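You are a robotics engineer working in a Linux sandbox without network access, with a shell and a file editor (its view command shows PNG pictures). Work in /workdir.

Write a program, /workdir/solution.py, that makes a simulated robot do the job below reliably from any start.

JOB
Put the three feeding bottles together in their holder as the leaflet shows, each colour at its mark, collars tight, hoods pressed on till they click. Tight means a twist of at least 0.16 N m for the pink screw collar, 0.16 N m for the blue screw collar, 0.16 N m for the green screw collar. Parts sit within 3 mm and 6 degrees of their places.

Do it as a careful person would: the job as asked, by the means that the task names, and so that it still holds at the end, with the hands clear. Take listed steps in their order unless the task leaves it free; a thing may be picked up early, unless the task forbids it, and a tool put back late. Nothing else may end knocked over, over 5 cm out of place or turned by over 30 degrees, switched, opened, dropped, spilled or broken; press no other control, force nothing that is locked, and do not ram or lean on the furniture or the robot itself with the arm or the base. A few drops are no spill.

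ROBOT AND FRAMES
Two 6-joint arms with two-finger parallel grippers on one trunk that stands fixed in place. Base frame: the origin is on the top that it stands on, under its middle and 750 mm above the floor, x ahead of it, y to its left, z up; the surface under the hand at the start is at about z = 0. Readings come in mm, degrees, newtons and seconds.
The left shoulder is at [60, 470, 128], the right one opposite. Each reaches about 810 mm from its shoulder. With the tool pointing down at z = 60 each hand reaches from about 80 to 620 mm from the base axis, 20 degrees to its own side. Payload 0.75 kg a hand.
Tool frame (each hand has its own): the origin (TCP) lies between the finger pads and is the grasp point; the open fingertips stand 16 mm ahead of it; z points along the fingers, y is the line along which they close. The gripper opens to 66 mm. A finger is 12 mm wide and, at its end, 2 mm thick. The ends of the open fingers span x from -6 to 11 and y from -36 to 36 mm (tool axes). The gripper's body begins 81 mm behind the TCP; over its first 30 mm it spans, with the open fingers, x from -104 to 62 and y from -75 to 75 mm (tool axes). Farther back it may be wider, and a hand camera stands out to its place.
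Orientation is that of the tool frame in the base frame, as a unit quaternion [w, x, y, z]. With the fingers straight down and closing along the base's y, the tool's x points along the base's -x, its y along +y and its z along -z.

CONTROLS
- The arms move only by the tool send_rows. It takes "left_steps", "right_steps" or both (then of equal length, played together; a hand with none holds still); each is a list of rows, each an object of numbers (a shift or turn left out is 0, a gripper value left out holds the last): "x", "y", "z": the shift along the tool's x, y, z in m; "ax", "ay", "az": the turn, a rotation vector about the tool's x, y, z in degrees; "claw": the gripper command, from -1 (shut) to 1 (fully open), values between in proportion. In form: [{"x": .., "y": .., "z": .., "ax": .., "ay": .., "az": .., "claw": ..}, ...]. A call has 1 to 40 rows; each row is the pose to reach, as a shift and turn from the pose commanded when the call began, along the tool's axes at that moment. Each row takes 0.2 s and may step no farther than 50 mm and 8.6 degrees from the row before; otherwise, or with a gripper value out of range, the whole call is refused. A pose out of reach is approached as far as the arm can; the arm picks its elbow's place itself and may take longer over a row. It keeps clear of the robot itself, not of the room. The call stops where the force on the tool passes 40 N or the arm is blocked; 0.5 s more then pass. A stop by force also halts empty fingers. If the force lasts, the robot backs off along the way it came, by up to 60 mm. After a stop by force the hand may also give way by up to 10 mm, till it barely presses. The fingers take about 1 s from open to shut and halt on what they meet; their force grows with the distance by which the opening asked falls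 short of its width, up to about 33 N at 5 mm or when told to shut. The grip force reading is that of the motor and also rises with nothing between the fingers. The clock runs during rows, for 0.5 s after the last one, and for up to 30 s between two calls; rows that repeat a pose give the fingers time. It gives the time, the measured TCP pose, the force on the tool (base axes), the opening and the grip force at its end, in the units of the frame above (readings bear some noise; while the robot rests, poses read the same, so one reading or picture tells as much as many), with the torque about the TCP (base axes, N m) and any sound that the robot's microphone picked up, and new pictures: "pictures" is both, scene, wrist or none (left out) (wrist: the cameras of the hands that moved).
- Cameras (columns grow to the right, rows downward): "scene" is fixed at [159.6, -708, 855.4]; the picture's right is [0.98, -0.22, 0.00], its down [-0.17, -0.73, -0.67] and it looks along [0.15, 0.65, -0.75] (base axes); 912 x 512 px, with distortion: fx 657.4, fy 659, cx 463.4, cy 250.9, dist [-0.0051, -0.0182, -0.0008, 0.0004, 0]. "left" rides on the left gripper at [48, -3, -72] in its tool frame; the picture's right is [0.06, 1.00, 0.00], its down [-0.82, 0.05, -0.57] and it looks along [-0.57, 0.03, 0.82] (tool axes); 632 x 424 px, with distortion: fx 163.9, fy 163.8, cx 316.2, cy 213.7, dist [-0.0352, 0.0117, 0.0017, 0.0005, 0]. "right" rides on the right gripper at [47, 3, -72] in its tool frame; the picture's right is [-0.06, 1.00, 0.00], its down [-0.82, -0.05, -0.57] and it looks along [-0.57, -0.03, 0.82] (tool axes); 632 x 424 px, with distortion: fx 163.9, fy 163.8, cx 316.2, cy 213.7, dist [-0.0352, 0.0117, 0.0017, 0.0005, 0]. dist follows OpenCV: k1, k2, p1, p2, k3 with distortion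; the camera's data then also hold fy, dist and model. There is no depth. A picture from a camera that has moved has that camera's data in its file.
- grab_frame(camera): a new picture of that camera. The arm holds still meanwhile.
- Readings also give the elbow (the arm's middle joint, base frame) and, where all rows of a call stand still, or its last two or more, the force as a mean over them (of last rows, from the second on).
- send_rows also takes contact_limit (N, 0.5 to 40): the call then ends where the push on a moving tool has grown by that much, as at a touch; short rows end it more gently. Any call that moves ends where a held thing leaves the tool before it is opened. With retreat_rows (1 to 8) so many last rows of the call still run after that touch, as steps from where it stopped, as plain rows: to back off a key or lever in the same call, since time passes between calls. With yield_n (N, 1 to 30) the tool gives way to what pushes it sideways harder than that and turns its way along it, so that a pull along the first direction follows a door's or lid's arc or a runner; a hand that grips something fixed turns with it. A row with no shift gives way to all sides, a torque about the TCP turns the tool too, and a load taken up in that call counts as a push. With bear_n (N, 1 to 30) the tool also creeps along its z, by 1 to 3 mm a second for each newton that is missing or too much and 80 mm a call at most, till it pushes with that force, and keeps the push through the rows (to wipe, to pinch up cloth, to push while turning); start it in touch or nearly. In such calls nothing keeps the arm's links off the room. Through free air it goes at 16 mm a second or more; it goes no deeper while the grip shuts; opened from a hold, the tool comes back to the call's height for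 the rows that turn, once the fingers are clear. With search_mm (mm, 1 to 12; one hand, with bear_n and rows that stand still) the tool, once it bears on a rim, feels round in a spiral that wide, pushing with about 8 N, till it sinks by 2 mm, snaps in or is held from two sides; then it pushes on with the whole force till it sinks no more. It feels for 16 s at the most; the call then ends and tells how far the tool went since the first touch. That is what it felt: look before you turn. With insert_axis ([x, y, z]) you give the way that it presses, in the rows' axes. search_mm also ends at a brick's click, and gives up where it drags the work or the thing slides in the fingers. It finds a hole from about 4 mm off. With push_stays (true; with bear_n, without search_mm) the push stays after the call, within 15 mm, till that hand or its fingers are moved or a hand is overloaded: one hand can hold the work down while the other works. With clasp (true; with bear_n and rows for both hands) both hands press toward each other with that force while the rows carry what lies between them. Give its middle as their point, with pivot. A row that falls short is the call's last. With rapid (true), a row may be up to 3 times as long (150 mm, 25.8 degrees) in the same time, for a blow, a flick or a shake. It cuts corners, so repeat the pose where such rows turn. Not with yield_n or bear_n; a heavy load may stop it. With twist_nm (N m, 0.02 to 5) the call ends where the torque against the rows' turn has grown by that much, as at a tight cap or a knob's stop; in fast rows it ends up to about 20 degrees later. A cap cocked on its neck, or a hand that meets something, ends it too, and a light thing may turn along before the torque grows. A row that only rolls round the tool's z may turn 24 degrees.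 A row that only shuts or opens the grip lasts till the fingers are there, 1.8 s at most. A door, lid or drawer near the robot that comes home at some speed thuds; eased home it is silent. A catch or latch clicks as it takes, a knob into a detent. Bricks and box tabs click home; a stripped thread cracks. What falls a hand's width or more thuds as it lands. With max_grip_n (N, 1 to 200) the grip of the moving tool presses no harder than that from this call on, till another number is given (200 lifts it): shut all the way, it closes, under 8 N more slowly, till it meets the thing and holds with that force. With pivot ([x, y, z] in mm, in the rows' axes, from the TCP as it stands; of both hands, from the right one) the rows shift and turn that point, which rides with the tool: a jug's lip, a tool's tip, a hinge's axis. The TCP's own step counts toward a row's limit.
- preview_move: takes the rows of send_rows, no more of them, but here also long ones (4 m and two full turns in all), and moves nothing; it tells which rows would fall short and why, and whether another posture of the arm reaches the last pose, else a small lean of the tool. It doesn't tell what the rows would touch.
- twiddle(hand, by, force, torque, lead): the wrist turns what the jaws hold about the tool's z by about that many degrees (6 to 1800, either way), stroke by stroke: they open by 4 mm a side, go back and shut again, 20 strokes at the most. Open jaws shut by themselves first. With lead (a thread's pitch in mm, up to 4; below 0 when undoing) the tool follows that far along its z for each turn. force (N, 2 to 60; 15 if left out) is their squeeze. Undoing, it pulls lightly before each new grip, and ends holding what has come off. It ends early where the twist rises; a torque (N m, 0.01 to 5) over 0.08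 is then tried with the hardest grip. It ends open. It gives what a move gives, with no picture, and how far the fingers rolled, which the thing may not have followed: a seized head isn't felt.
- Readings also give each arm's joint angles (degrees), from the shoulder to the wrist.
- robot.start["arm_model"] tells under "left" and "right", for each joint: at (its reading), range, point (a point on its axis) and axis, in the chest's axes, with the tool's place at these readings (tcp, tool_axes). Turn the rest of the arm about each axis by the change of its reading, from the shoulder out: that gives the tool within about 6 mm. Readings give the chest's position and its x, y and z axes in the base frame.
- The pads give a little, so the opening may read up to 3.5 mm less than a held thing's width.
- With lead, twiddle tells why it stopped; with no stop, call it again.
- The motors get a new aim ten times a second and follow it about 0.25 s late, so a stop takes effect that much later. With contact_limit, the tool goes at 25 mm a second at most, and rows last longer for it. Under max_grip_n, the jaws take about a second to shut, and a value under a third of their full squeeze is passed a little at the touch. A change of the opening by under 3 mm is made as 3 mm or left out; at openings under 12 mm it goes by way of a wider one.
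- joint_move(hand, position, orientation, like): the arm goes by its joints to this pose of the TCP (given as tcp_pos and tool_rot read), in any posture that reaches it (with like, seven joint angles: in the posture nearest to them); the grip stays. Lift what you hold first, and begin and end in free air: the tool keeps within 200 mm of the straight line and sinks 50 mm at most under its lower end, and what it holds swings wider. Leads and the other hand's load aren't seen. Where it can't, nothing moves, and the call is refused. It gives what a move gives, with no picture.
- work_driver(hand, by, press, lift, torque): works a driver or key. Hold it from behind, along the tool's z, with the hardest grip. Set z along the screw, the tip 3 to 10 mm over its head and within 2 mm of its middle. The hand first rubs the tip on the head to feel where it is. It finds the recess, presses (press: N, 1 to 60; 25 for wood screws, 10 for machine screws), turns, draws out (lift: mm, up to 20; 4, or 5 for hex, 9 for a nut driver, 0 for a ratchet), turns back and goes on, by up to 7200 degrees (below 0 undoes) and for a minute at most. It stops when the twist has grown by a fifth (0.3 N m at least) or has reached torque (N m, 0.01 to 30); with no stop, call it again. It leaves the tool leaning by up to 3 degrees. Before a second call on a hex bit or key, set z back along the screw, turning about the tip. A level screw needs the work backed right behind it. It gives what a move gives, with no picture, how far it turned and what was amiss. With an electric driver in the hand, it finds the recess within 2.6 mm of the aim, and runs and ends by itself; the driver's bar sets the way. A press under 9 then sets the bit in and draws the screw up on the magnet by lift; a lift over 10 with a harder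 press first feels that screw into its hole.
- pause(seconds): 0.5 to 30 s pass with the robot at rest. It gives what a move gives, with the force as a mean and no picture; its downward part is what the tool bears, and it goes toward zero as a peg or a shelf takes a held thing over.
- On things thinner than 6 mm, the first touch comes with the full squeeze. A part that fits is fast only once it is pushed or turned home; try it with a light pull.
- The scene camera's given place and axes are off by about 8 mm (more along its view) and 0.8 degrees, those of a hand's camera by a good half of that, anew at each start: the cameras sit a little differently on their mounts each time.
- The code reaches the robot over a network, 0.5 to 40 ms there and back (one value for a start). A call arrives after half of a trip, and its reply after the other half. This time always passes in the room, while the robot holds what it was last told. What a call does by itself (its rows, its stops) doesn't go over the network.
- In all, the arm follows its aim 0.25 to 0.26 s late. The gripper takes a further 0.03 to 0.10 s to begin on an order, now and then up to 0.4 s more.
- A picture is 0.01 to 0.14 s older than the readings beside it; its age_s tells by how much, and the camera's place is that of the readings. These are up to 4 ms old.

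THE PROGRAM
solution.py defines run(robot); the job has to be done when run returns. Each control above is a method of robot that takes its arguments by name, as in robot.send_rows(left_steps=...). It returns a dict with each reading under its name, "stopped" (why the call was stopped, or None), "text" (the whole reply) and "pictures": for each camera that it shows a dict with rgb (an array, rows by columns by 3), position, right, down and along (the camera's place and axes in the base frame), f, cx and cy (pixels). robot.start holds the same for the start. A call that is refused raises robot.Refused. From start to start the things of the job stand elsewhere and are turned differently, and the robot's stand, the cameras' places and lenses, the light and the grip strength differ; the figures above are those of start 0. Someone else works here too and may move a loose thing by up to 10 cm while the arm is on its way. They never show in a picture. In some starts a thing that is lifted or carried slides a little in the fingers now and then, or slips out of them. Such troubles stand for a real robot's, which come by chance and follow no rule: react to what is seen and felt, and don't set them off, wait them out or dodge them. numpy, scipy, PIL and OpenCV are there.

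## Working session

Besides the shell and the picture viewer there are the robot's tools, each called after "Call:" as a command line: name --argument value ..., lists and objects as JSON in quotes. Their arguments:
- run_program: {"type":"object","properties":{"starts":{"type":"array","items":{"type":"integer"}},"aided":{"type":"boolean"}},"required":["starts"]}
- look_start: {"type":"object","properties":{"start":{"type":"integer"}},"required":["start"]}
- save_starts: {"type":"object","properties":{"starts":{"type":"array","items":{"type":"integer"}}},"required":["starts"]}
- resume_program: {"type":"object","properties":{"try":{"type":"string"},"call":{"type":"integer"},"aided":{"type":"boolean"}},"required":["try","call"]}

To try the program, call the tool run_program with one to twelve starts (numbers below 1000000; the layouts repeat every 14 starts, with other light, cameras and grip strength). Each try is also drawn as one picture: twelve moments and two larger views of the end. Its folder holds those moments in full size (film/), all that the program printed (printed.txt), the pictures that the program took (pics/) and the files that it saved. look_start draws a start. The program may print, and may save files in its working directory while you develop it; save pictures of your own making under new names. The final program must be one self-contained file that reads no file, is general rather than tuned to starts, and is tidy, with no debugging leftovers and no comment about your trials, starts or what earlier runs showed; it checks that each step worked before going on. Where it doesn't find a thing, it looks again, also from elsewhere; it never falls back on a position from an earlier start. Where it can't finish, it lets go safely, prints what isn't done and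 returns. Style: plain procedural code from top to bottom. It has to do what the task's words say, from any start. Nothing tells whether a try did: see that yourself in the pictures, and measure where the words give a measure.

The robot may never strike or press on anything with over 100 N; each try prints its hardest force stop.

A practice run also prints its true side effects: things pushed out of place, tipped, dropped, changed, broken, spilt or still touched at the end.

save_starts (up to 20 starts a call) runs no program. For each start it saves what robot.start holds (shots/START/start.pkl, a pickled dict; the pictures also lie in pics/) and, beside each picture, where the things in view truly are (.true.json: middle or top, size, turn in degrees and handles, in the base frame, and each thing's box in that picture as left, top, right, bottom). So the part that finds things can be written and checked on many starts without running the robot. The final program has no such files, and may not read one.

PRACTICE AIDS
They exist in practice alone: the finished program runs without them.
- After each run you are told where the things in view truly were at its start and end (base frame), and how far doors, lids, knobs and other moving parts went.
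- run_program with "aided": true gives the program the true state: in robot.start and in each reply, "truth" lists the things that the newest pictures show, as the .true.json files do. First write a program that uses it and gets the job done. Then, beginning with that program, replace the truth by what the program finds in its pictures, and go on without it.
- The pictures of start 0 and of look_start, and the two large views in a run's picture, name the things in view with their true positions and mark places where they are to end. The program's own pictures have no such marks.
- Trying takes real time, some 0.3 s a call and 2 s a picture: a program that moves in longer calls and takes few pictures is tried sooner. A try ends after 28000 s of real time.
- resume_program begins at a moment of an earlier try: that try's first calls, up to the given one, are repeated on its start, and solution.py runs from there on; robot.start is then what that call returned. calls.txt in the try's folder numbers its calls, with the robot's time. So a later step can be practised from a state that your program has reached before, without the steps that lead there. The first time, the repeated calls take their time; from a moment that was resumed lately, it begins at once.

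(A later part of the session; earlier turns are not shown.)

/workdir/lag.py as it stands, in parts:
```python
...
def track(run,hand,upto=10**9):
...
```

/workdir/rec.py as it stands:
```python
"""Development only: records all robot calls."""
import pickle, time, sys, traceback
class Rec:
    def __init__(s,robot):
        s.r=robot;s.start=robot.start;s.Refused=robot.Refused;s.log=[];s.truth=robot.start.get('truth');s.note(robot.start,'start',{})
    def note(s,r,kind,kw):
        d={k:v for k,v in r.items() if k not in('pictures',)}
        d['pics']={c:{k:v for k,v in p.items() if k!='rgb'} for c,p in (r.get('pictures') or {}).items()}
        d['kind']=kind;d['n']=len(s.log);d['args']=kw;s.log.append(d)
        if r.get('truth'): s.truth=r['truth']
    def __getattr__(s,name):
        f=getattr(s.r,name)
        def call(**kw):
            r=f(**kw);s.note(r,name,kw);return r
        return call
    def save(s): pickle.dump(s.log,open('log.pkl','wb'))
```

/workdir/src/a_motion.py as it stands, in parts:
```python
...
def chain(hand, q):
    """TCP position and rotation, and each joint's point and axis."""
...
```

Call:
run_program --starts '[3,4]' --aided true

```text
start 3: the program ran to its end; ended at 230 s after 247 calls; force stops 0; side effects: none; picture: runs/014_start3/film.png
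truly, at the start (base frame, mm): bottle holder middle [242.0, 186.0, 17.0], turned -81.0 degrees; pink feeding bottle middle [370.0, 445.0, 64.0], turned -90.0 degrees; air vent tube middle [309.0, 429.0, 45.0], turned 81.0 degrees; rubber teat middle [232.0, -20.0, 28.0], turned -90.0 degrees; blue feeding bottle middle [370.0, 370.0, 64.0], turned -90.0 degrees; air vent tube middle [307.0, 494.0, 45.0], turned 106.0 degrees; rubber teat middle [226.0, -78.0, 28.0], turned -79.0 degrees; green feeding bottle middle [370.0, 520.0, 64.0], turned -90.0 degrees; air vent tube middle [211.0, 493.0, 20.0], turned 89.0 degrees; rubber teat middle [214.0, -203.0, 28.0], turned 161.0 degrees; pink screw collar middle [303.0, -185.0, 21.0], turned 100.0 degrees; pink teat hood middle [405.0, -95.0, 29.0], turned -90.0 degrees; blue screw collar middle [315.0, -20.0, 21.0], turned -90.0 degrees; blue teat hood middle [405.0, -170.0, 29.0], turned -90.0 degrees; green screw collar middle [315.0, -95.0, 21.0], turned -90.0 degrees; green teat hood middle [405.0, -20.0, 29.0], turned -90.0 degrees
truly, at the end (base frame, mm): bottle holder middle [242.0, 186.0, 17.0], turned -81.0 degrees; pink feeding bottle middle [370.0, 445.0, 64.0], turned -90.0 degrees; air vent tube middle [309.0, 429.0, 45.0], turned 81.0 degrees; rubber teat middle [232.0, -20.0, 28.0], turned -90.0 degrees; blue feeding bottle middle [370.0, 370.0, 64.0], turned -90.0 degrees; air vent tube middle [307.0, 494.0, 45.0], turned 106.0 degrees; rubber teat middle [226.0, -78.0, 28.0], turned -79.0 degrees; green feeding bottle middle [370.0, 520.0, 64.0], turned -90.0 degrees; air vent tube middle [211.0, 493.0, 20.0], turned 89.0 degrees; rubber teat middle [214.0, -203.0, 28.0], turned 161.0 degrees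; pink screw collar middle [303.0, -185.0, 21.0], turned 100.0 degrees; pink teat hood middle [405.0, -95.0, 29.0], turned -90.0 degrees; blue screw collar middle [315.0, -20.0, 21.0], turned -90.0 degrees; blue teat hood middle [405.0, -170.0, 29.0], turned -90.0 degrees; green screw collar middle [315.0, -95.0, 21.0], turned -90.0 degrees; green teat hood middle [405.0, -20.0, 29.0], turned -90.0 degrees
swing [ -9  -3  15   0 -11] [-11  -4  18   0 -13] [-10  -7  22   0 -15]
down [  0   2   8   0 -10] [  0   1  16   0 -18] [  0   2  18   0 -20]
up [ 0 -1 -5  0  6] [-7 -7 -3  7 -5] [-8 -6 -8  7 -1]
down [-1  0  6  0 -6] [-1  0  7  0 -8] [-6  6  6  4 -1]
up [ 0  2 -9  0  8] [ -7  -5 -11   7   1] [ -7  -5 -14   7   5]
slow [ 0 -1  9  0 -8] [ -1  -2  12   0 -10] [  5   2   9   0 -12]
swing [ -2  14 -25   0  11] [ -1  16 -28   0  12] [ -1  16 -30   0  14]
down [ 0  1  5  0 -5] [ -4  -3  17   0 -15] [ -4  -2  21   0 -18]
up [  1  -1 -22   0  23] [  1  -1 -24   0  25] [  3  -5 -21  -6  17]
down [  1   2  20   6 -13] [  1   2  24   6 -16] [  1   0  31   6 -21]
up [ 0  0 -6  0  6] [ -1 -12   9   3 -13] [ -1 -12   5   3  -9]
slow [ 1  8  4 -3  5] [ 1  8  7 -3  1] [ 2  5 13 -3 -2]
swing [ -2  10 -16   0   6] [ -2  10 -16   0   6] [ -2  13 -20   0   7]
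down [ -2   1  20   8 -13] [ -2   0  28   8 -18] [ -3  -2  36   8 -25]
up [  0  -6 -18   1   8] [  0  -6 -22   1  12] [ -1  -3 -32   1  18]
down [ 0 -2  9  0 -7] [-2  5 -1  8  5] [-3  3  6  8  0]
up [ 0  0 -6  0  6] [ 2 -5 -2 -7 -2] [ 5 -4 -5 -7  0]
slow [ 0  0  3  0 -4] [ 0 -2  9  0 -7] [ 0 -2  9  0 -7]

start 4: the program ran to its end; ended at 224 s after 247 calls; force stops 0; side effects: none; picture: runs/014_start4/film.png
truly, at the start (base frame, mm): bottle holder middle [227.0, 168.0, 17.0], turned -91.0 degrees; pink feeding bottle middle [370.0, 445.0, 64.0], turned -90.0 degrees; air vent tube middle [208.0, 533.0, 45.0], turned 31.0 degrees; rubber teat middle [253.0, -34.0, 28.0], turned -25.0 degrees; blue feeding bottle middle [370.0, 370.0, 64.0], turned -90.0 degrees; air vent tube middle [205.0, 405.0, 45.0], turned -135.0 degrees; rubber teat middle [182.0, -36.0, 26.0], turned 72.0 degrees; green feeding bottle middle [400.0, 547.0, 64.0], turned 11.0 degrees; air vent tube middle [279.0, 529.0, 45.0], turned 124.0 degrees; rubber teat middle [240.0, -120.0, 28.0], turned -173.0 degrees; pink screw collar middle [315.0, -170.0, 21.0], turned -90.0 degrees; pink teat hood middle [405.0, -95.0, 29.0], turned -90.0 degrees; blue screw collar middle [315.0, -20.0, 21.0], turned -90.0 degrees; blue teat hood middle [405.0, -170.0, 29.0], turned -90.0 degrees; green screw collar middle [315.0, -95.0, 21.0], turned -90.0 degrees; green teat hood middle [405.0, -20.0, 29.0], turned -90.0 degrees
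truly, at the end (base frame, mm): bottle holder middle [227.0, 168.0, 17.0], turned -91.0 degrees; pink feeding bottle middle [370.0, 445.0, 64.0], turned -90.0 degrees; air vent tube middle [208.0, 533.0, 45.0], turned 31.0 degrees; rubber teat middle [253.0, -34.0, 28.0], turned -25.0 degrees; blue feeding bottle middle [370.0, 370.0, 64.0], turned -90.0 degrees; air vent tube middle [205.0, 405.0, 45.0], turned -135.0 degrees; rubber teat middle [182.0, -36.0, 26.0], turned 72.0 degrees; green feeding bottle middle [400.0, 547.0, 64.0], turned 11.0 degrees; air vent tube middle [279.0, 529.0, 45.0], turned 124.0 degrees; rubber teat middle [240.0, -120.0, 28.0], turned -173.0 degrees; pink screw collar middle [315.0, -170.0, 21.0], turned -90.0 degrees; pink teat hood middle [405.0, -95.0, 29.0], turned -90.0 degrees; blue screw collar middle [315.0, -20.0, 21.0], turned -90.0 degrees; blue teat hood middle [405.0, -170.0, 29.0], turned -90.0 degrees; green screw collar middle [315.0, -95.0, 21.0], turned -90.0 degrees; green teat hood middle [405.0, -20.0, 29.0], turned -90.0 degrees
swing [-1 -4  6  0 -2] [-1 -6  8  0 -2] [-2 -8 11  0 -4]
down [ 0  2  6  0 -8] [  0   0  10   0 -10] [ -1   2  13   0 -16]
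up [-1  0 -8  0  8] [ 0 -9 -1 -4 -1] [  6  -5  -8 -14   6]
down [  0   2   8   0 -10] [ -7  -2  16  11 -17] [ -9  -3  18  11 -19]
up [  8  -5  -5 -14   2] [ 13  -8 -10 -18  -1] [ 12  -7 -15 -18   3]
slow [ 1  2  2  0 -4] [ 0  1  5  0 -6] [ 1  0  8  0 -8]
swing [  1  12 -26   0  14] [ -1  13 -28   0  15] [  0  15 -33   0  17]
down [  1  12 -13  -3  17] [ 2 10 -5 -3 12] [ 6 11 -2 -3  7]
up [  1   2 -11   0   9] [  1   4 -14   0  10] [  0   5 -18   0  12]
down [ 0  1  6  0 -7] [  1  -2  12   0 -11] [ -1  -1  13   0 -12]
up [  0   0 -10   0  10] [ -1   1 -13   0  12] [ -1   3 -18   0  15]
slow [ 0  0  9  0 -9] [  2  -1  17   0 -16] [  3  -4  24   0 -19]
swing [ -4   7 -11   9  -4] [ -3  10 -17   9   0] [ -2  27 -37 -17  25]
down [  0  15 -18  -1  19] [ -1  16 -13  -1  13] [ 0 14 -5 -1  7]
up [ 3 -8  6 -7 -7] [ 3 -5  0 -7 -3] [ 2 -4 -8 -7  3]
down [ 0  1  6  0 -7] [-2  0  7  0 -8] [ -3  -2  13   0 -11]
up [ -1   0 -14   9   6] [-5 -7 -5 17 -3] [ -4  -4 -12  17   1]
slow [ 0 -2  8  0 -6] [  1  -3  13   0 -10] [  0  -5  19   0 -13]
```

```bash
cd /workdir; python3 - <<'E'
exec(open('lag.py').read().split("if __name__")[0])
import matplotlib
E
python3 - <<'E'
exec(open('/workdir/lag.py').read().split("if __name__")[0])
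np.set_printoptions(precision=2,suppress=True,linewidth=200,formatter={'float':lambda x:'%5.2f'%x})
O=track('014_start4','left')
prev=None
for o in O[81:165]:
    p=chain('left',o['q'])[0];c=chain('left',o['qc'])[0]
    print('%3d %2d'%(o['n'],o['rows']),'dc',o['dc'][:5],'dq',o['dq'][:5],'lag',(o['qc']-o['q'])[:5],'xyz',p-c)
E
```

```text
 83  2 dc [-0.13  0.03 -0.03  0.00  0.00] dq [ 0.00  0.00  0.00  0.00  0.00] lag [-0.37  0.29  0.26  0.25 -1.10] xyz [-2.71  1.43  2.83]
 84  6 dc [16.51 30.96 -44.57  0.22 13.77] dq [16.34 30.66 -43.41  0.17 13.32] lag [-0.20  0.59 -0.90  0.30 -0.65] xyz [-3.12  5.16  0.01]
 85  1 dc [ 0.00  0.00  0.00  0.00  0.00] dq [ 0.01  0.12 -0.26  0.00  0.14] lag [-0.20  0.47 -0.64  0.30 -0.79] xyz [-2.92  4.66  0.41]
 86  1 dc [ 0.00  0.00  0.00  0.00  0.00] dq [-0.01  0.01 -0.01 -0.00  0.01] lag [-0.19  0.46 -0.63  0.30 -0.79] xyz [-2.82  4.66  0.41]
 87  1 dc [ 0.00  0.00  0.00  0.00  0.00] dq [ 0.01  0.02 -0.05  0.00  0.03] lag [-0.20  0.44 -0.58  0.30 -0.82] xyz [-2.82  4.56  0.51]
 88  4 dc [ 0.03  0.38  7.06  0.00 -7.45] dq [ 0.01  0.52  5.96  0.06 -7.21] lag [-0.17  0.31  0.53  0.24 -1.06] xyz [-1.26  1.37  5.21]
 89  1 dc [ 0.00  0.00  0.00  0.00  0.00] dq [ 0.01  0.12 -0.13 -0.03  0.17] lag [-0.18  0.18  0.66  0.28 -1.23] xyz [-1.26  1.37  4.91]
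 90  1 dc [ 0.00  0.00  0.00  0.00  0.00] dq [ 0.01 -0.02  0.08 -0.00 -0.05] lag [-0.19  0.21  0.58  0.28 -1.18] xyz [-1.36  1.47  4.71]
 91  1 dc [ 0.00  0.00  0.00  0.00  0.00] dq [ 0.04  0.02  0.03 -0.00 -0.05] lag [-0.23  0.19  0.55  0.28 -1.13] xyz [-1.66  1.27  4.41]
 92  4 dc [-0.03 -0.38 -7.06 -0.00  7.45] dq [-0.05 -0.14 -6.42 -0.03  7.13] lag [-0.22 -0.05 -0.09  0.30 -0.82] xyz [-2.02  2.46 -0.89]
 93  1 dc [ 0.00  0.00  0.00  0.00  0.00] dq [ 0.01  0.02 -0.11  0.00  0.09] lag [-0.23 -0.07  0.02  0.30 -0.90] xyz [-2.02  2.36 -0.49]
 94  1 dc [ 0.00  0.00  0.00  0.00  0.00] dq [ 0.01  0.02 -0.03  0.00  0.01] lag [-0.23 -0.09  0.05  0.30 -0.91] xyz [-2.02  2.26 -0.49]
 95  1 dc [ 0.00  0.00  0.00  0.00  0.00] dq [-0.01  0.01 -0.04 -0.00  0.02] lag [-0.22 -0.10  0.08  0.30 -0.94] xyz [-1.92  2.26 -0.39]
 96  4 dc [ 0.03  0.38  7.06  0.00 -7.45] dq [-0.02  0.17  6.90  0.13 -7.28] lag [-0.17  0.11  0.25  0.18 -1.10] xyz [-1.96  2.27  2.21]
 97  1 dc [ 0.00  0.00  0.00  0.00  0.00] dq [ 0.00  0.01  0.06  0.00 -0.07] lag [-0.17  0.11  0.19  0.18 -1.03] xyz [-1.96  2.27  1.81]
 98  1 dc [ 0.00  0.00  0.00  0.00  0.00] dq [ 0.01 -0.03  0.06  0.00 -0.03] lag [-0.18  0.13  0.13  0.18 -0.99] xyz [-2.06  2.37  1.71]
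 99  1 dc [ 0.00  0.00  0.00  0.00  0.00] dq [-0.01  0.01  0.00 -0.00 -0.01] lag [-0.17  0.12  0.13  0.18 -0.98] xyz [-1.96  2.37  1.61]
100  4 dc [-0.03 -0.38 -7.06 -0.00  7.45] dq [ 0.05 -0.14 -6.35 -0.16  6.88] lag [-0.25 -0.11 -0.58  0.33 -0.42] xyz [-2.22  2.56 -3.99]
101  1 dc [ 0.00  0.00  0.00  0.00  0.00] dq [ 0.00  0.00 -0.10  0.00  0.10] lag [-0.25 -0.12 -0.49  0.33 -0.51] xyz [-2.22  2.56 -3.49]
102  1 dc [ 0.00  0.00  0.00  0.00  0.00] dq [-0.01  0.01 -0.03 -0.00  0.02] lag [-0.24 -0.13 -0.45  0.33 -0.54] xyz [-2.12  2.56 -3.39]
103  1 dc [ 0.00  0.00  0.00  0.00  0.00] dq [ 0.01  0.02 -0.05  0.00  0.03] lag [-0.25 -0.15 -0.40  0.33 -0.57] xyz [-2.12  2.46 -3.29]
104  4 dc [ 0.02  0.05  3.74  0.00 -3.79] dq [-0.05  0.04  2.76  0.16 -3.19] lag [-0.18 -0.13  0.57  0.18 -1.17] xyz [-1.59  1.32  1.91]
105  1 dc [ 0.00  0.00  0.00  0.00  0.00] dq [ 0.00  0.00  0.09  0.00 -0.09] lag [-0.18 -0.14  0.48  0.18 -1.08] xyz [-1.59  1.32  1.41]
106  1 dc [ 0.00  0.00  0.00  0.00  0.00] dq [ 0.02 -0.02  0.08  0.00 -0.07] lag [-0.20 -0.12  0.40  0.18 -1.01] xyz [-1.79  1.32  1.11]
107  1 dc [ 0.00  0.00  0.00  0.00  0.00] dq [ 0.01 -0.03  0.06  0.00 -0.03] lag [-0.21 -0.09  0.34  0.18 -0.98] xyz [-1.89  1.42  1.01]
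108  2 dc [ 0.00  0.01  0.18  0.00 -0.19] dq [-0.00  0.05 -0.04  0.00 -0.01] lag [-0.21 -0.13  0.55  0.18 -1.15] xyz [-1.79  1.23  1.81]
109  2 dc [ 0.00  0.01  0.17  0.00 -0.19] dq [ 0.01  0.11 -0.12 -0.06 -0.09] lag [-0.22 -0.23  0.84  0.24 -1.25] xyz [-1.29  0.54  2.51]
110  2 dc [ 0.00  0.01  0.17  0.00 -0.19] dq [-0.03 -0.03  0.45  0.06 -0.32] lag [-0.18 -0.19  0.57  0.18 -1.11] xyz [-1.49  1.05  1.41]
111  2 dc [ 0.00  0.01  0.17  0.00 -0.18] dq [-0.01 -0.02  0.07 -0.00 -0.05] lag [-0.18 -0.16  0.68  0.18 -1.25] xyz [-1.49  1.17  2.21]
112  2 dc [ 0.00  0.01  0.17  0.00 -0.18] dq [ 0.02 -0.05  0.12 -0.03 -0.32] lag [-0.20 -0.10  0.73  0.21 -1.11] xyz [-1.28  0.58  3.01]
113  2 dc [ 0.00  0.01  0.17  0.00 -0.18] dq [-0.04  0.07  0.35  0.03 -0.17] lag [-0.16 -0.15  0.54  0.18 -1.13] xyz [-1.38  1.29  1.61]
114  2 dc [ 0.00  0.01  0.17  0.00 -0.18] dq [ 0.01  0.05  0.12  0.00 -0.17] lag [-0.17 -0.19  0.60  0.18 -1.15] xyz [-1.38  1.10  1.61]
115  2 dc [ 0.00  0.01  0.17  0.00 -0.18] dq [ 0.02 -0.15  0.69  0.00 -0.54] lag [-0.19 -0.02  0.07  0.18 -0.79] xyz [-1.88  1.82  0.21]
116  2 dc [-0.00 -0.01 -0.17 -0.00  0.18] dq [-0.01 -0.02  0.06 -0.00 -0.05] lag [-0.18 -0.02 -0.16  0.18 -0.56] xyz [-1.88  1.90 -0.99]
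117  2 dc [-0.00 -0.01 -0.17 -0.00  0.18] dq [ 0.00  0.00  0.00  0.00  0.00] lag [-0.18 -0.03 -0.33  0.18 -0.37] xyz [-1.88  1.89 -1.99]
118  2 dc [-0.00 -0.01 -0.17 -0.00  0.18] dq [-0.02  0.10 -0.17  0.03  0.33] lag [-0.16 -0.15 -0.33  0.14 -0.52] xyz [-1.98  2.28 -2.89]
119  2 dc [-0.00 -0.01 -0.17 -0.00  0.18] dq [ 0.03  0.06 -0.18 -0.13  0.33] lag [-0.19 -0.22 -0.32  0.27 -0.67] xyz [-1.99  2.77 -3.49]
120  2 dc [-0.00 -0.01 -0.17 -0.00  0.18] dq [-0.02 -0.01 -0.03  0.06  0.13] lag [-0.17 -0.23 -0.47  0.21 -0.61] xyz [-2.19  3.05 -4.29]
121  2 dc [-0.00 -0.01 -0.17 -0.00  0.19] dq [ 0.03 -0.06  0.05 -0.09  0.07] lag [-0.19 -0.18 -0.70  0.30 -0.49] xyz [-2.29  3.54 -5.09]
122  2 dc [-0.00 -0.01 -0.17 -0.00  0.19] dq [-0.04  0.03 -0.30  0.09  0.20] lag [-0.15 -0.22 -0.57  0.21 -0.51] xyz [-2.09  3.13 -4.79]
123  2 dc [-0.00 -0.01 -0.18 -0.00  0.19] dq [ 0.05 -0.06 -0.23 -0.06  0.20] lag [-0.20 -0.17 -0.51  0.27 -0.52] xyz [-2.19  2.92 -4.09]
124  2 dc [-0.00 -0.01 -0.18 -0.00  0.19] dq [-0.03  0.02 -0.09  0.06  0.16] lag [-0.18 -0.20 -0.60  0.21 -0.50] xyz [-2.29  3.10 -4.79]
125  2 dc [-0.00 -0.01 -0.18 -0.00  0.19] dq [ 0.02  0.10 -0.31 -0.03  0.37] lag [-0.20 -0.31 -0.47  0.24 -0.68] xyz [-2.39  3.09 -4.99]
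126  2 dc [-0.00 -0.01 -0.18 -0.00  0.19] dq [-0.02 -0.09 -0.31 -0.03  0.14] lag [-0.18 -0.24 -0.34  0.27 -0.63] xyz [-1.90  2.68 -3.69]
127  2 dc [-0.00 -0.01 -0.18 -0.00  0.19] dq [-0.03  0.00 -0.06  0.06  0.15] lag [-0.15 -0.25 -0.46  0.21 -0.60] xyz [-2.00  2.97 -4.39]
128  2 dc [-0.00 -0.01 -0.18 -0.00  0.19] dq [ 0.04 -0.06 -0.44 -0.03  0.25] lag [-0.19 -0.19 -0.20  0.24 -0.66] xyz [-1.90  2.25 -2.59]
129  2 dc [-0.00 -0.01 -0.18 -0.00  0.19] dq [-0.01 -0.02 -0.01 -0.00  0.03] lag [-0.19 -0.17 -0.38  0.24 -0.50] xyz [-1.90  2.34 -3.39]
130  2 dc [-0.00 -0.01 -0.18 -0.00  0.19] dq [ 0.02  0.09 -0.23 -0.03  0.30] lag [-0.21 -0.27 -0.33  0.27 -0.61] xyz [-2.00  2.43 -3.89]
131  2 dc [-0.00 -0.00 -0.18 -0.00  0.19] dq [-0.02  0.04 -0.10  0.06  0.16] lag [-0.19 -0.31 -0.41  0.21 -0.58] xyz [-2.10  2.52 -4.69]
132  2 dc [ 0.00  0.00  0.18  0.00 -0.19] dq [ 0.02 -0.04  0.03 -0.06 -0.08] lag [-0.21 -0.27 -0.26  0.27 -0.69] xyz [-2.00  2.43 -3.49]
133  2 dc [ 0.00  0.01  0.18  0.00 -0.19] dq [ 0.01  0.02 -0.05  0.00  0.03] lag [-0.21 -0.28 -0.03  0.27 -0.91] xyz [-2.00  2.34 -2.39]
134  2 dc [ 0.00  0.01  0.18  0.00 -0.19] dq [-0.03 -0.02  0.03 -0.00 -0.01] lag [-0.18 -0.25  0.13  0.27 -1.08] xyz [-1.80  2.55 -1.39]
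135  2 dc [ 0.00  0.01  0.18  0.00 -0.19] dq [-0.02  0.05 -0.05  0.13 -0.22] lag [-0.15 -0.29  0.36  0.14 -1.05] xyz [-1.60  1.57 -0.49]
136  2 dc [ 0.00  0.01  0.18  0.00 -0.19] dq [ 0.01 -0.07  0.14 -0.03 -0.33] lag [-0.16 -0.22  0.40  0.18 -0.91] xyz [-1.30  1.08  0.31]
137  2 dc [ 0.00  0.01  0.18  0.00 -0.19] dq [ 0.00  0.09  0.13 -0.03 -0.06] lag [-0.16 -0.30  0.45  0.21 -1.04] xyz [-1.29  1.29 -0.09]
138  2 dc [ 0.00  0.01  0.18  0.00 -0.19] dq [ 0.00  0.00  0.04  0.00 -0.04] lag [-0.16 -0.29  0.59  0.21 -1.19] xyz [-1.29  1.30  0.71]
139  2 dc [ 0.00  0.01  0.18  0.00 -0.19] dq [ 0.03 -0.02  0.37  0.00 -0.35] lag [-0.20 -0.27  0.39  0.21 -1.02] xyz [-1.59  1.32 -0.09]
140  2 dc [ 0.00  0.01  0.18  0.00 -0.19] dq [-0.02 -0.02  0.21 -0.00 -0.18] lag [-0.17 -0.23  0.36  0.21 -1.02] xyz [-1.49  1.53  0.01]
141  2 dc [ 0.00  0.01  0.17  0.00 -0.19] dq [ 0.03 -0.04  0.29  0.00 -0.25] lag [-0.20 -0.19  0.25  0.21 -0.96] xyz [-1.79  1.64 -0.19]
142  2 dc [ 0.00  0.01  0.17  0.00 -0.19] dq [-0.01 -0.02  0.07  0.03 -0.21] lag [-0.18 -0.15  0.35  0.18 -0.94] xyz [-1.59  1.25  0.61]
143  2 dc [ 0.00  0.01  0.17  0.00 -0.18] dq [-0.03  0.10 -0.13 -0.00  0.03] lag [-0.16 -0.24  0.66  0.18 -1.15] xyz [-1.19  0.97  1.51]
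144  2 dc [ 0.00  0.01  0.17  0.00 -0.18] dq [-0.01  0.00  0.52 -0.03 -0.36] lag [-0.14 -0.23  0.31  0.21 -0.98] xyz [-1.28  1.68 -0.19]
145  2 dc [ 0.00  0.01  0.17  0.00 -0.18] dq [-0.01 -0.07  0.14  0.03 -0.23] lag [-0.13 -0.14  0.34  0.18 -0.93] xyz [-1.18  1.49  0.61]
146  2 dc [-0.09 -0.01  0.02  0.00 -0.01] dq [ 0.01 -0.03  0.06  0.00 -0.03] lag [-0.22 -0.13  0.29  0.18 -0.90] xyz [-1.89  1.24  0.51]
147  2 dc [-0.09 -0.01  0.02  0.00 -0.01] dq [-0.01  0.03 -0.01 -0.00 -0.02] lag [-0.30 -0.17  0.32  0.18 -0.89] xyz [-2.39  0.79  0.32]
148  2 dc [-0.09 -0.01  0.02  0.00 -0.01] dq [ 0.03  0.02 -0.01  0.00 -0.01] lag [-0.42 -0.20  0.35  0.18 -0.88] xyz [-3.20  0.24  0.23]
149  2 dc [-0.09 -0.01  0.02  0.00 -0.01] dq [-0.07 -0.00  0.10 -0.00 -0.10] lag [-0.44 -0.20  0.26  0.18 -0.79] xyz [-3.30  0.18 -0.27]
150  2 dc [-0.09 -0.01  0.01  0.00 -0.01] dq [-0.11  0.08 -0.10 -0.03  0.18] lag [-0.41 -0.29  0.38  0.21 -0.98] xyz [-3.11  0.43 -0.36]
151  2 dc [-0.09 -0.01  0.01  0.00 -0.01] dq [-0.07 -0.00  0.10 -0.00 -0.10] lag [-0.43 -0.29  0.29  0.22 -0.89] xyz [-3.21  0.38 -0.86]
152  2 dc [ 0.09  0.01 -0.01 -0.00  0.01] dq [-0.01 -0.02  0.06 -0.00 -0.05] lag [-0.34 -0.27  0.21  0.21 -0.83] xyz [-2.61  0.83 -1.06]
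153  2 dc [ 0.09  0.01 -0.01 -0.00  0.01] dq [-0.01 -0.02  0.05 -0.00 -0.03] lag [-0.24 -0.24  0.15  0.21 -0.80] xyz [-2.00  1.28 -1.17]
154  2 dc [ 0.09  0.01 -0.02 -0.00  0.01] dq [ 0.01 -0.01  0.01  0.00 -0.01] lag [-0.17 -0.22  0.12  0.21 -0.79] xyz [-1.50  1.64 -1.17]
155  2 dc [ 0.09  0.01 -0.02 -0.00  0.01] dq [ 0.00  0.00  0.00  0.00  0.00] lag [-0.08 -0.21  0.10  0.21 -0.78] xyz [-0.89  1.99 -1.18]
156  2 dc [ 0.09  0.01 -0.02 -0.00  0.01] dq [ 0.01  0.02 -0.03  0.00  0.01] lag [ 0.00 -0.22  0.12  0.21 -0.79] xyz [-0.29  2.24 -1.19]
157  2 dc [ 0.09  0.01 -0.02 -0.00  0.01] dq [ 0.05 -0.06  0.14  0.00 -0.07] lag [ 0.04 -0.15 -0.03  0.21 -0.71] xyz [-0.18  2.69 -1.39]
158  2 dc [ 0.09  0.01 -0.02 -0.00  0.01] dq [ 0.00  0.00  0.02  0.00 -0.02] lag [ 0.12 -0.14 -0.07  0.21 -0.69] xyz [ 0.42  3.04 -1.50]
159  2 dc [ 0.09  0.01 -0.02 -0.00  0.01] dq [ 0.21  0.01 -0.07  0.00  0.06] lag [ 0.00 -0.14 -0.02  0.21 -0.74] xyz [-0.47  2.60 -1.20]
160  2 dc [-0.09 -0.01  0.02  0.00 -0.01] dq [ 0.01 -0.01  0.03  0.00 -0.02] lag [-0.10 -0.14 -0.03  0.21 -0.72] xyz [-1.18  2.24 -1.30]
161  2 dc [-0.09 -0.01  0.02  0.00 -0.01] dq [-0.03  0.07 -0.11  0.06  0.13] lag [-0.16 -0.22  0.09  0.14 -0.86] xyz [-1.78  1.89 -1.29]
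162  2 dc [-0.09 -0.01  0.02  0.00 -0.01] dq [ 0.00  0.00  0.00  0.00  0.00] lag [-0.24 -0.23  0.11  0.15 -0.87] xyz [-2.39  1.54 -1.29]
163  2 dc [-0.09 -0.01  0.02  0.00 -0.01] dq [-0.01 -0.02  0.05 -0.00 -0.03] lag [-0.33 -0.22  0.08  0.15 -0.85] xyz [-2.99  1.29 -1.38]
164  2 dc [-0.09 -0.01  0.02  0.00 -0.01] dq [-0.06  0.00  0.02 -0.00 -0.02] lag [-0.36 -0.23  0.08  0.15 -0.83] xyz [-3.20  1.14 -1.47]
165  2 dc [-0.09 -0.01  0.02  0.00 -0.01] dq [-0.13  0.04 -0.02 -0.00 -0.02] lag [-0.32 -0.28  0.11  0.15 -0.82] xyz [-2.80  1.08 -1.67]
166  3 dc [ 7.24 13.70 -18.70 -0.49  4.44] dq [ 6.90 12.91 -17.40 -0.15  3.87] lag [ 0.02  0.51 -1.18 -0.19 -0.26] xyz [-2.11  4.65 -1.63]Traceback (most recent call last):
  File "<stdin>", line 2, in <module>
ModuleNotFoundError: No module named 'matplotlib'
```

```bash
cd /workdir && ls -la && wc -l src/*.py && cat src/a_motion.py && cat dev.py
```

```text
total 364
drwxr-xr-x 10 agent agent   4096 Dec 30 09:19 .
drwxr-xr-x 22 root  root    4096 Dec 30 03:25 ..
drwxr-xr-x  2 agent agent   4096 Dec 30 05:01 __pycache__
drwxr-xr-x  2 agent agent   4096 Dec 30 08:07 cache
-rw-r--r--  1 agent agent   5036 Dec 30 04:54 calib1.py
-rw-r--r--  1 agent agent   2858 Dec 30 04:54 calib2.py
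-rw-r--r--  1 agent agent    710 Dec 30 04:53 data.py
-rw-r--r--  1 agent agent   3926 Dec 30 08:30 dev.py
-rw-r--r--  1 agent agent   2002 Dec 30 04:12 dev0.py
-rw-r--r--  1 agent agent   1468 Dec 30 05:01 exp1.py
-rw-r--r--  1 agent agent    700 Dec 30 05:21 fing.py
-rw-r--r--  1 agent agent   2671 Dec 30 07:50 fitfing.py
-rw-r--r--  1 agent agent   7386 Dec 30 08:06 fitprof.py
-rw-r--r--  1 agent agent    983 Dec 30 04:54 kin.py
-rw-r--r--  1 agent agent    668 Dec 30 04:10 kin0.py
-rw-r--r--  1 agent agent   1394 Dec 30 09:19 lag.py
-rw-r--r--  1 agent agent    724 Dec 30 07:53 o1.txt
-rw-r--r--  1 agent agent    719 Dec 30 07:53 o2.txt
-rw-r--r--  1 agent agent   4202 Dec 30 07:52 off.py
drwxr-xr-x  2 agent agent   4096 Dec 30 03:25 pics
-rw-r--r--  1 agent agent 196602 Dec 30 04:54 poses004.pkl
-rw-r--r--  1 agent agent    776 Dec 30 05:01 rec.py
-rw-r--r--  1 agent agent    865 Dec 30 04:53 rect.py
drwxr-xr-x 20 agent agent   4096 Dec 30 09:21 runs
-rw-r--r--  1 agent agent   1217 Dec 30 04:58 sag.py
-rw-r--r--  1 agent agent   1061 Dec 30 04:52 sheet.py
drwxr-xr-x 16 agent agent   4096 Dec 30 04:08 shots
-rw-r--r--  1 agent agent    920 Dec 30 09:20 solution.py
drwxr-xr-x  2 agent agent   4096 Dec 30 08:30 src
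drwxr-xr-x  3 agent agent   4096 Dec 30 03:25 start0
-rw-r--r--  1 agent agent   1125 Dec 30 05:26 t1.py
-rw-r--r--  1 agent agent    602 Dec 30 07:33 t2.py
-rw-r--r--  1 agent agent    180 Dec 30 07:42 t3.py
-rw-r--r--  1 agent agent    288 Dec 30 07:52 t4.py
-rw-r--r--  1 agent agent   1393 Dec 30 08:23 t5.py
-rw-r--r--  1 agent agent   1202 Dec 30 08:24 t6.py
-rw-r--r--  1 agent agent   2174 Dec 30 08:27 tplan.py
-rw-r--r--  1 agent agent    966 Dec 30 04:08 truthtab.py
drwxr-xr-x  2 agent agent   4096 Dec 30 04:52 view
-rw-r--r--  1 agent agent   3213 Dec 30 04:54 vis0.py
  252 src/a_motion.py
  370 src/b_vision.py
  243 src/c_find.py
  130 src/d_survey.py
  226 src/e_plan.py
  168 src/f_handle.py
  211 src/g_job.py
 1600 total
import functools
import itertools

import cv2
import numpy as np
from scipy.spatial.transform import Rotation

HANDS = ('left', 'right')
UP = np.array([0.0, 0.0, 1.0])
DOWN = np.diag([-1.0, 1.0, -1.0])
FULL_OPENING = 66.0

# The arm at zero readings: the step to each joint (mm), then to the TCP.
LINKS = np.array([[0, 0, 0], [0, 0, 0], [59.55, 0, 300], [0, 0, 200], [0, 0, 100], [0, 0, 104.7], [0, 0, 95.1]], float)
JOINT_LOW = np.array([-170, -100, 12, -170, -100, -170.0])
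JOINT_HIGH = np.array([170, 66, 172, 170, 122, 170.0])
FRICTION = np.array([0.07, 0.33, 0.3, 0.12, 0.15, 0.12])

robot = None
reading = {}
arms = {}
scene = {}


# ---------------------------------------------------------------- geometry

def turn(vector):
    """Rotation matrix of a rotation vector given in degrees."""
    return cv2.Rodrigues(np.radians(np.asarray(vector, float)))[0]


def turn_vector(matrix):
    return Rotation.from_matrix(matrix).as_rotvec(degrees=True)


def unit(vector):
    return vector / np.maximum(np.linalg.norm(vector, axis=-1, keepdims=True), 1e-9)


def length(vector):
    return float(np.linalg.norm(vector))


def wrap(angle):
    return (angle + 180.0) % 360.0 - 180.0


def ramp(value, zero, one):
    return np.clip((value - zero) / (one - zero), 0.0, 1.0)


def swing(a, b):
    """The shortest rotation that takes direction a to direction b."""
    axis = np.cross(a, b)
    if length(axis) < 1e-9:
        return np.eye(3) if a @ b > 0 else turn(180 * unit(np.cross(a, [0.3, 0.9, 0.1])))
    return turn(unit(axis) * np.degrees(np.arctan2(length(axis), a @ b)))


def angle_between(a, b):
    return float(np.degrees(np.arctan2(length(np.cross(a, b)), a @ b)))


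def downward(yaw):
    """Tool straight down, its camera looking along the given heading."""
    return turn([0, 0, yaw]) @ DOWN


def yaw_of(rot):
    return float(np.degrees(np.arctan2(-rot[0, 1], rot[1, 1])))


# ---------------------------------------------------------------- kinematics

def chain(hand, q):
    """TCP position and rotation, and each joint's point and axis."""
    arm = arms[hand]
    place, rot, points, axes = arm['shoulder'], np.eye(3), [], []
    for k, axis in enumerate(arm['axes']):
        place = place + rot @ LINKS[k]
        points.append(place)
        axes.append(rot @ axis)
        rot = rot @ turn(axis * q[k])
    return place + rot @ LINKS[6], rot, np.array(points), np.array(axes)


def solve_joints(hand, place, rot):
    """Joint angles (elbow up, wrist bent down) for a TCP pose; None if out of reach."""
    arm = arms[hand]
    side = arm['axes'][0][2]
    wrist = place - rot[:, 2] * (LINKS[5, 2] + LINKS[6, 2]) - arm['shoulder']
    upper, fore = length(LINKS[2]), LINKS[3, 2] + LINKS[4, 2]
    bend = (wrist @ wrist - upper ** 2 - fore ** 2) / (2 * upper * fore)
    if abs(bend) > 0.9995:
        return None
    bend = np.arccos(bend)
    kink = np.arctan2(LINKS[2, 0], LINKS[2, 2])
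    lean = np.arctan2(np.hypot(wrist[0], wrist[1]), wrist[2]) - np.arctan2(fore * np.sin(bend), upper + fore * np.cos(bend))
    pan, shoulder, elbow = np.degrees([np.arctan2(wrist[1], wrist[0]), lean - kink, bend + kink])
    local = (turn([0, 0, pan]) @ turn([0, shoulder + elbow, 0])).T @ rot
    twist, pitch, roll = np.degrees([np.arctan2(local[1, 2], local[0, 2]), np.arccos(np.clip(local[2, 2], -1, 1)),
                                     np.arctan2(local[2, 1], -local[2, 0])])
    return np.array([side * pan, shoulder, elbow, side * twist, pitch, side * roll])


def joints_for(hand, place, rot):
    """The readings at which the calibrated TCP has this pose; None if it can't."""
    q = solve_joints(hand, np.asarray(place, float), rot)
    if q is None:
        return None
    q = q - arms[hand]['offsets']
    return q if np.all((q > JOINT_LOW) & (q < JOINT_HIGH)) and q[4] > 8 and abs(q[3]) < 120 else None


def read_pose(hand, state):
    w, x, y, z = state[hand + '_tool_rot']
    return np.array(state[hand + '_tcp_pos'], float), Rotation.from_quat([x, y, z, w]).as_matrix()


def read_joints(hand, state):
    """Joint readings, refined by the TCP reading, which has finer steps."""
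    q = np.delete(np.array(state[hand + '_joint angles'], float), 2)
    fine = solve_joints(hand, *read_pose(hand, state))
    return fine if fine is not None and np.abs(fine - q).max() < 0.3 else q


def tool_pose(hand):
    """Where the tool truly is, by the calibration."""
    return chain(hand, read_joints(hand, reading) + arms[hand]['offsets'])[:2]


# ---------------------------------------------------------------- motion

def lead(q, rubbing):
    """How far the joints' aim has to be ahead of them, against sag and friction."""
    stretch = ramp(q[1], -15.0, 35.0)
    sag = np.array([0, 0.15 + 0.75 * stretch, -0.6, 0, 1.2, 0])
    return rubbing * FRICTION * [1, 1 + 0.4 * stretch, 1, 1, 1, 1] - sag


def row_between(start, end):
    shift = start[1].T @ (end[0] - start[0]) / 1000
    return dict(zip(('x', 'y', 'z', 'ax', 'ay', 'az'), map(float, np.r_[shift, turn_vector(start[1].T @ end[1])])))


def send(hand, rows, **options):
    result = robot.send_rows(**{hand + '_steps': rows}, **options)
    reading.update(result)
    return result


def path_to(start, end, step, spin=6.0):
    shift, rotation = end[0] - start[0], turn_vector(end[1] @ start[1].T)
    count = int(max(1, np.ceil(length(shift) / step), np.ceil(length(rotation) / spin)))
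    return [(start[0] + shift * k / count, turn(rotation * k / count) @ start[1]) for k in range(1, count + 1)]


def claw_for(opening):
    return float(np.clip(2 * opening / FULL_OPENING - 1, -1, 1))


def follow(hand, poses, opening=None, **options):
    """Run the tool through these poses, one row each. Tells whether a touch that was felt for ended it."""
    arm = arms[hand]
    targets = [joints_for(hand, *pose) for pose in poses]
    if any(q is None for q in targets):
        raise Trouble('the %s hand cannot reach %s' % (hand, np.round(poses[-1][0])))
    while targets:
        before = read_joints(hand, reading)
        origin = chain(hand, before + lead(before, arm['rubbing']))[:2]
        last, rows = origin, []
        while targets and len(rows) < 34:
            q = targets.pop(0)
            arm['rubbing'] = np.clip(arm['rubbing'] + (q - before) / 0.12, -1, 1)
            aim = chain(hand, q + lead(q, arm['rubbing']))[:2]
            rows += [row_between(origin, pose) for pose in path_to(last, aim, 48.0, 8.3)]
            before, last = q, aim
        if opening is not None:
            rows[0]['claw'] = claw_for(opening)
        stopped = send(hand, rows, **options)['stopped']
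        if arm['held'] and reading[hand + '_grip_width'] < 0.6 * arm['held']['width']:
            raise Trouble('the %s has slipped out of the %s hand' % (arm['held']['kind'], hand))
        if stopped and not (options and 'as was asked' in stopped):
            raise Trouble('the %s hand was %s' % (hand, stopped))
        if stopped:
            return True
    return False


def move(hand, place, rot, step=35.0, **options):
    return follow(hand, path_to(tool_pose(hand), (np.asarray(place, float), rot), step), **options)


def swing_path(hand, start, end):
    """The straight way between two poses, turning the way round that the wrist allows."""
    first, last = (solve_joints(hand, *pose) for pose in (start, end))
    if first is None or joints_for(hand, *end) is None:
        raise Trouble('the %s hand cannot reach %s' % (hand, np.round(end[0])))
    count = int(max(1, np.ceil(length(end[0] - start[0]) / 40), np.ceil(np.abs(last - first).max() / 7.5)))
    poses = []
    for share in np.arange(1, count + 1) / count:
        between = chain(hand, first + share * (last - first))
        straight = start[0] + share * (end[0] - start[0])
        poses.append(between[:2] if joints_for(hand, straight, between[1]) is None else (straight, between[1]))
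    return poses


def swing_to(hand, place, rot, **options):
    follow(hand, swing_path(hand, tool_pose(hand), (place, rot)), **options)


def settle(hand, place, rot, within=0.8, tries=4):
    """Correct the tool's pose until it is within so many mm and degrees of the aim."""
    for _ in range(tries):
        now = tool_pose(hand)
        if length((now[0] - place) * [1, 1, 0.6]) < within and length(turn_vector(now[1] @ rot.T)) < within:
            return
        move(hand, place, rot)


def ease_to(hand, place, rot):
    """Go slowly to a pose, or until a touch. Tells whether the way was free."""
    for _ in range(2):
        if not move(hand, place, rot, 5, contact_limit=9) or length(tool_pose(hand)[0] - place) < 4:
            return length(tool_pose(hand)[0] - place) < 12
    return False


def grip(hand, opening, force=200):
    send(hand, [{'claw': claw_for(opening)}], max_grip_n=force)
    return reading[hand + '_grip_width']


class Trouble(Exception):
    pass


def set_up(the_robot):
    global robot
    robot = the_robot
    scene.update(holder=None, loose=[], stacks={colour: [] for colour in COLOURS}, holes=[], mats=None, area=None,
                 missed_at=np.array([280.0, 0.0, 0.0]))
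    reading.clear()
    reading.update(robot.start)
    for hand in HANDS:
        model = robot.start['arm_model'][hand]
        side = np.sign(model['axis'][0][2])
        axes = np.array([[0, 0, side], [0, 1, 0], [0, 1, 0], [0, 0, side], [0, 1, 0], [0, 0, side]], float)
        arms[hand] = {'shoulder': np.array(robot.start['chest position']) + model['point'][1], 'axes': axes,
                      'offsets': np.zeros(6), 'rubbing': np.zeros(6), 'whites': [], 'held': None}
        mount = compose(invert(read_pose(hand, robot.start)), camera_reading(robot.start['pictures'][hand]))
        arms[hand].update(read_mount=mount, mount=mount, mount_error=np.zeros(6), fingers=None)
import sys, glob, time, pickle, traceback, os, copy, resource
sys.path.insert(0,'/workdir')
_src=os.environ.get('SRC','/workdir/src')
for _f in sorted(glob.glob(_src+'/*.py')): exec(compile(open(_f).read(),_f,'exec'))
from rec import Rec
cv2.setNumThreads(1)
np.set_printoptions(precision=1,suppress=True,linewidth=250)
_log=[None];_base=[0]
def P(*a):
    if _log[0] is None: _log[0]=open('trace.txt','w')
    print('[%d %.0fs]'%(_base[0]+len(robot.log)-1,reading['time']),*a,file=_log[0],flush=True)
def brief(t): return '%s %s t%.1f s%.2f/%.2f'%(name_of(t),middle_of(t),tilt_of(t),t.get('support',0),t.get('seen',0))
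def true_of(t):
    tr=[x for x in (robot.truth or []) if x['name'].endswith(t['kind']) and (not t['colour'] or x['name'].startswith(t['colour']))]
    if not tr: return ''
    x=min(tr,key=lambda x:length(np.array(x['centre'])-middle_of(t)));return 'TRUE %s t%d y%d'%([int(v) for v in x['centre']],x['tilt'],x['yaw'])
def traced(name,before=None,after=None):
    f=globals()[name]
    def g(*a,**k):
        s=before(*a,**k) if before else None
        r=f(*a,**k)
        if after: after(s,r,*a,**k)
        return r
    globals()[name]=g
traced('take',lambda g,p:P('TAKE',g['hand'],brief(p),'a%.0f h%.1f tries%d'%(angle_between(g['held']['rot'][:,2],-UP),g['hardship'],g['held']['tries']),true_of(p)))
traced('set_on',lambda c:P('SET',c))
traced('put_aside',lambda h:P('ASIDE',h))
traced('tighten',lambda c:P('TIGHTEN',c))
traced('press_on',lambda c:P('PRESS',c))
traced('search',lambda:P('SEARCH',[s for s in SORTS if lacking(s)],scene['missed_at']))
traced('recover',lambda:P('TROUBLE',sys.exc_info()[1]))
traced('grip',None,lambda s,r,h,o,f=200:o==0 and P('   grip',r,reading[h+'_gripper_force']))
traced('check_held',lambda v:dict(arms[v['hand']]['held']),lambda s,r,v:P('   held',difference(s,arms[v['hand']]['held']),'s%.2f/%.2f'%(arms[v['hand']]['held']['support'],arms[v['hand']]['held']['seen'])))
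traced('check_holder',lambda v:dict(scene['holder']),lambda s,r,v:P('   holder',difference(s,scene['holder']),'s%.2f/%.2f'%(scene['holder']['support'],scene['holder']['seen'])))
traced('measure_seated',None,lambda s,r,p,vs,*a:P('   seated',name_of(p),len(vs),difference(p,r),'s%.2f/%.2f'%(r['support'],r['seen']),true_of(r) if len(vs)>1 else ''))
def _cl(s,r,v,f=None):
    if f: P('   look',difference(s[0],f),brief(f))
    for p in s[1]:
        if not any(p is q for q in scene['loose']): P('   GONE',brief(p),true_of(p))
traced('check_loose',lambda v,f=None:(f and dict(f),list(scene['loose'])),_cl)
traced('take_stock',lambda *a:len(scene['loose']),lambda s,r,*a:[P('   found',brief(p),'%.2f'%p['score'],true_of(p)) for p in scene['loose'][s:]])
traced('settle',lambda *a,**k:len(robot.log),lambda s,r,h,p,rot,**k:P('   settle',len(robot.log)-s,tool_pose(h)[0]-p,turn_vector(tool_pose(h)[1]@rot.T)) if len(robot.log)-s>2 else 0)
traced('ease_to',lambda *a:len(robot.log),lambda s,r,h,p,rot:P('   ease',len(robot.log)-s,r,tool_pose(h)[0]-p,reading[h+'_force'],'STOP' if reading['stopped'] else ''))
def _save():
    pickle.dump((arms,scene),open('state_%d.pkl'%(_base[0]+len(robot.log)-1),'wb'))
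traced('take_next_step',_save)
traced('survey',None,lambda s,r:[P(h,arms[h]['offsets'],arms[h]['mount_error']) for h in HANDS])
_run=run
def run(r):
    t0=time.time();r=Rec(r)
    if os.path.exists('/workdir/resume.txt') and r.start['time']>0:
        f=open('/workdir/resume.txt').read().strip();a,s=pickle.load(open(f,'rb'));_base[0]=int(f.split('_')[-1][:-4])
        def _set_up(x):
            global robot
            robot=x;reading.update(x.start);arms.update(a);scene.update(s)
        globals().update(set_up=_set_up,survey=lambda:None)
    try: _run(r)
    except Exception: traceback.print_exc(file=sys.stdout)
    print('sim %.0f real %.0f cpu %.0f calls %d mem %d'%(reading['time'],time.time()-t0,time.process_time(),len(r.log),resource.getrusage(0).ru_maxrss//1024))
    r.save()
```

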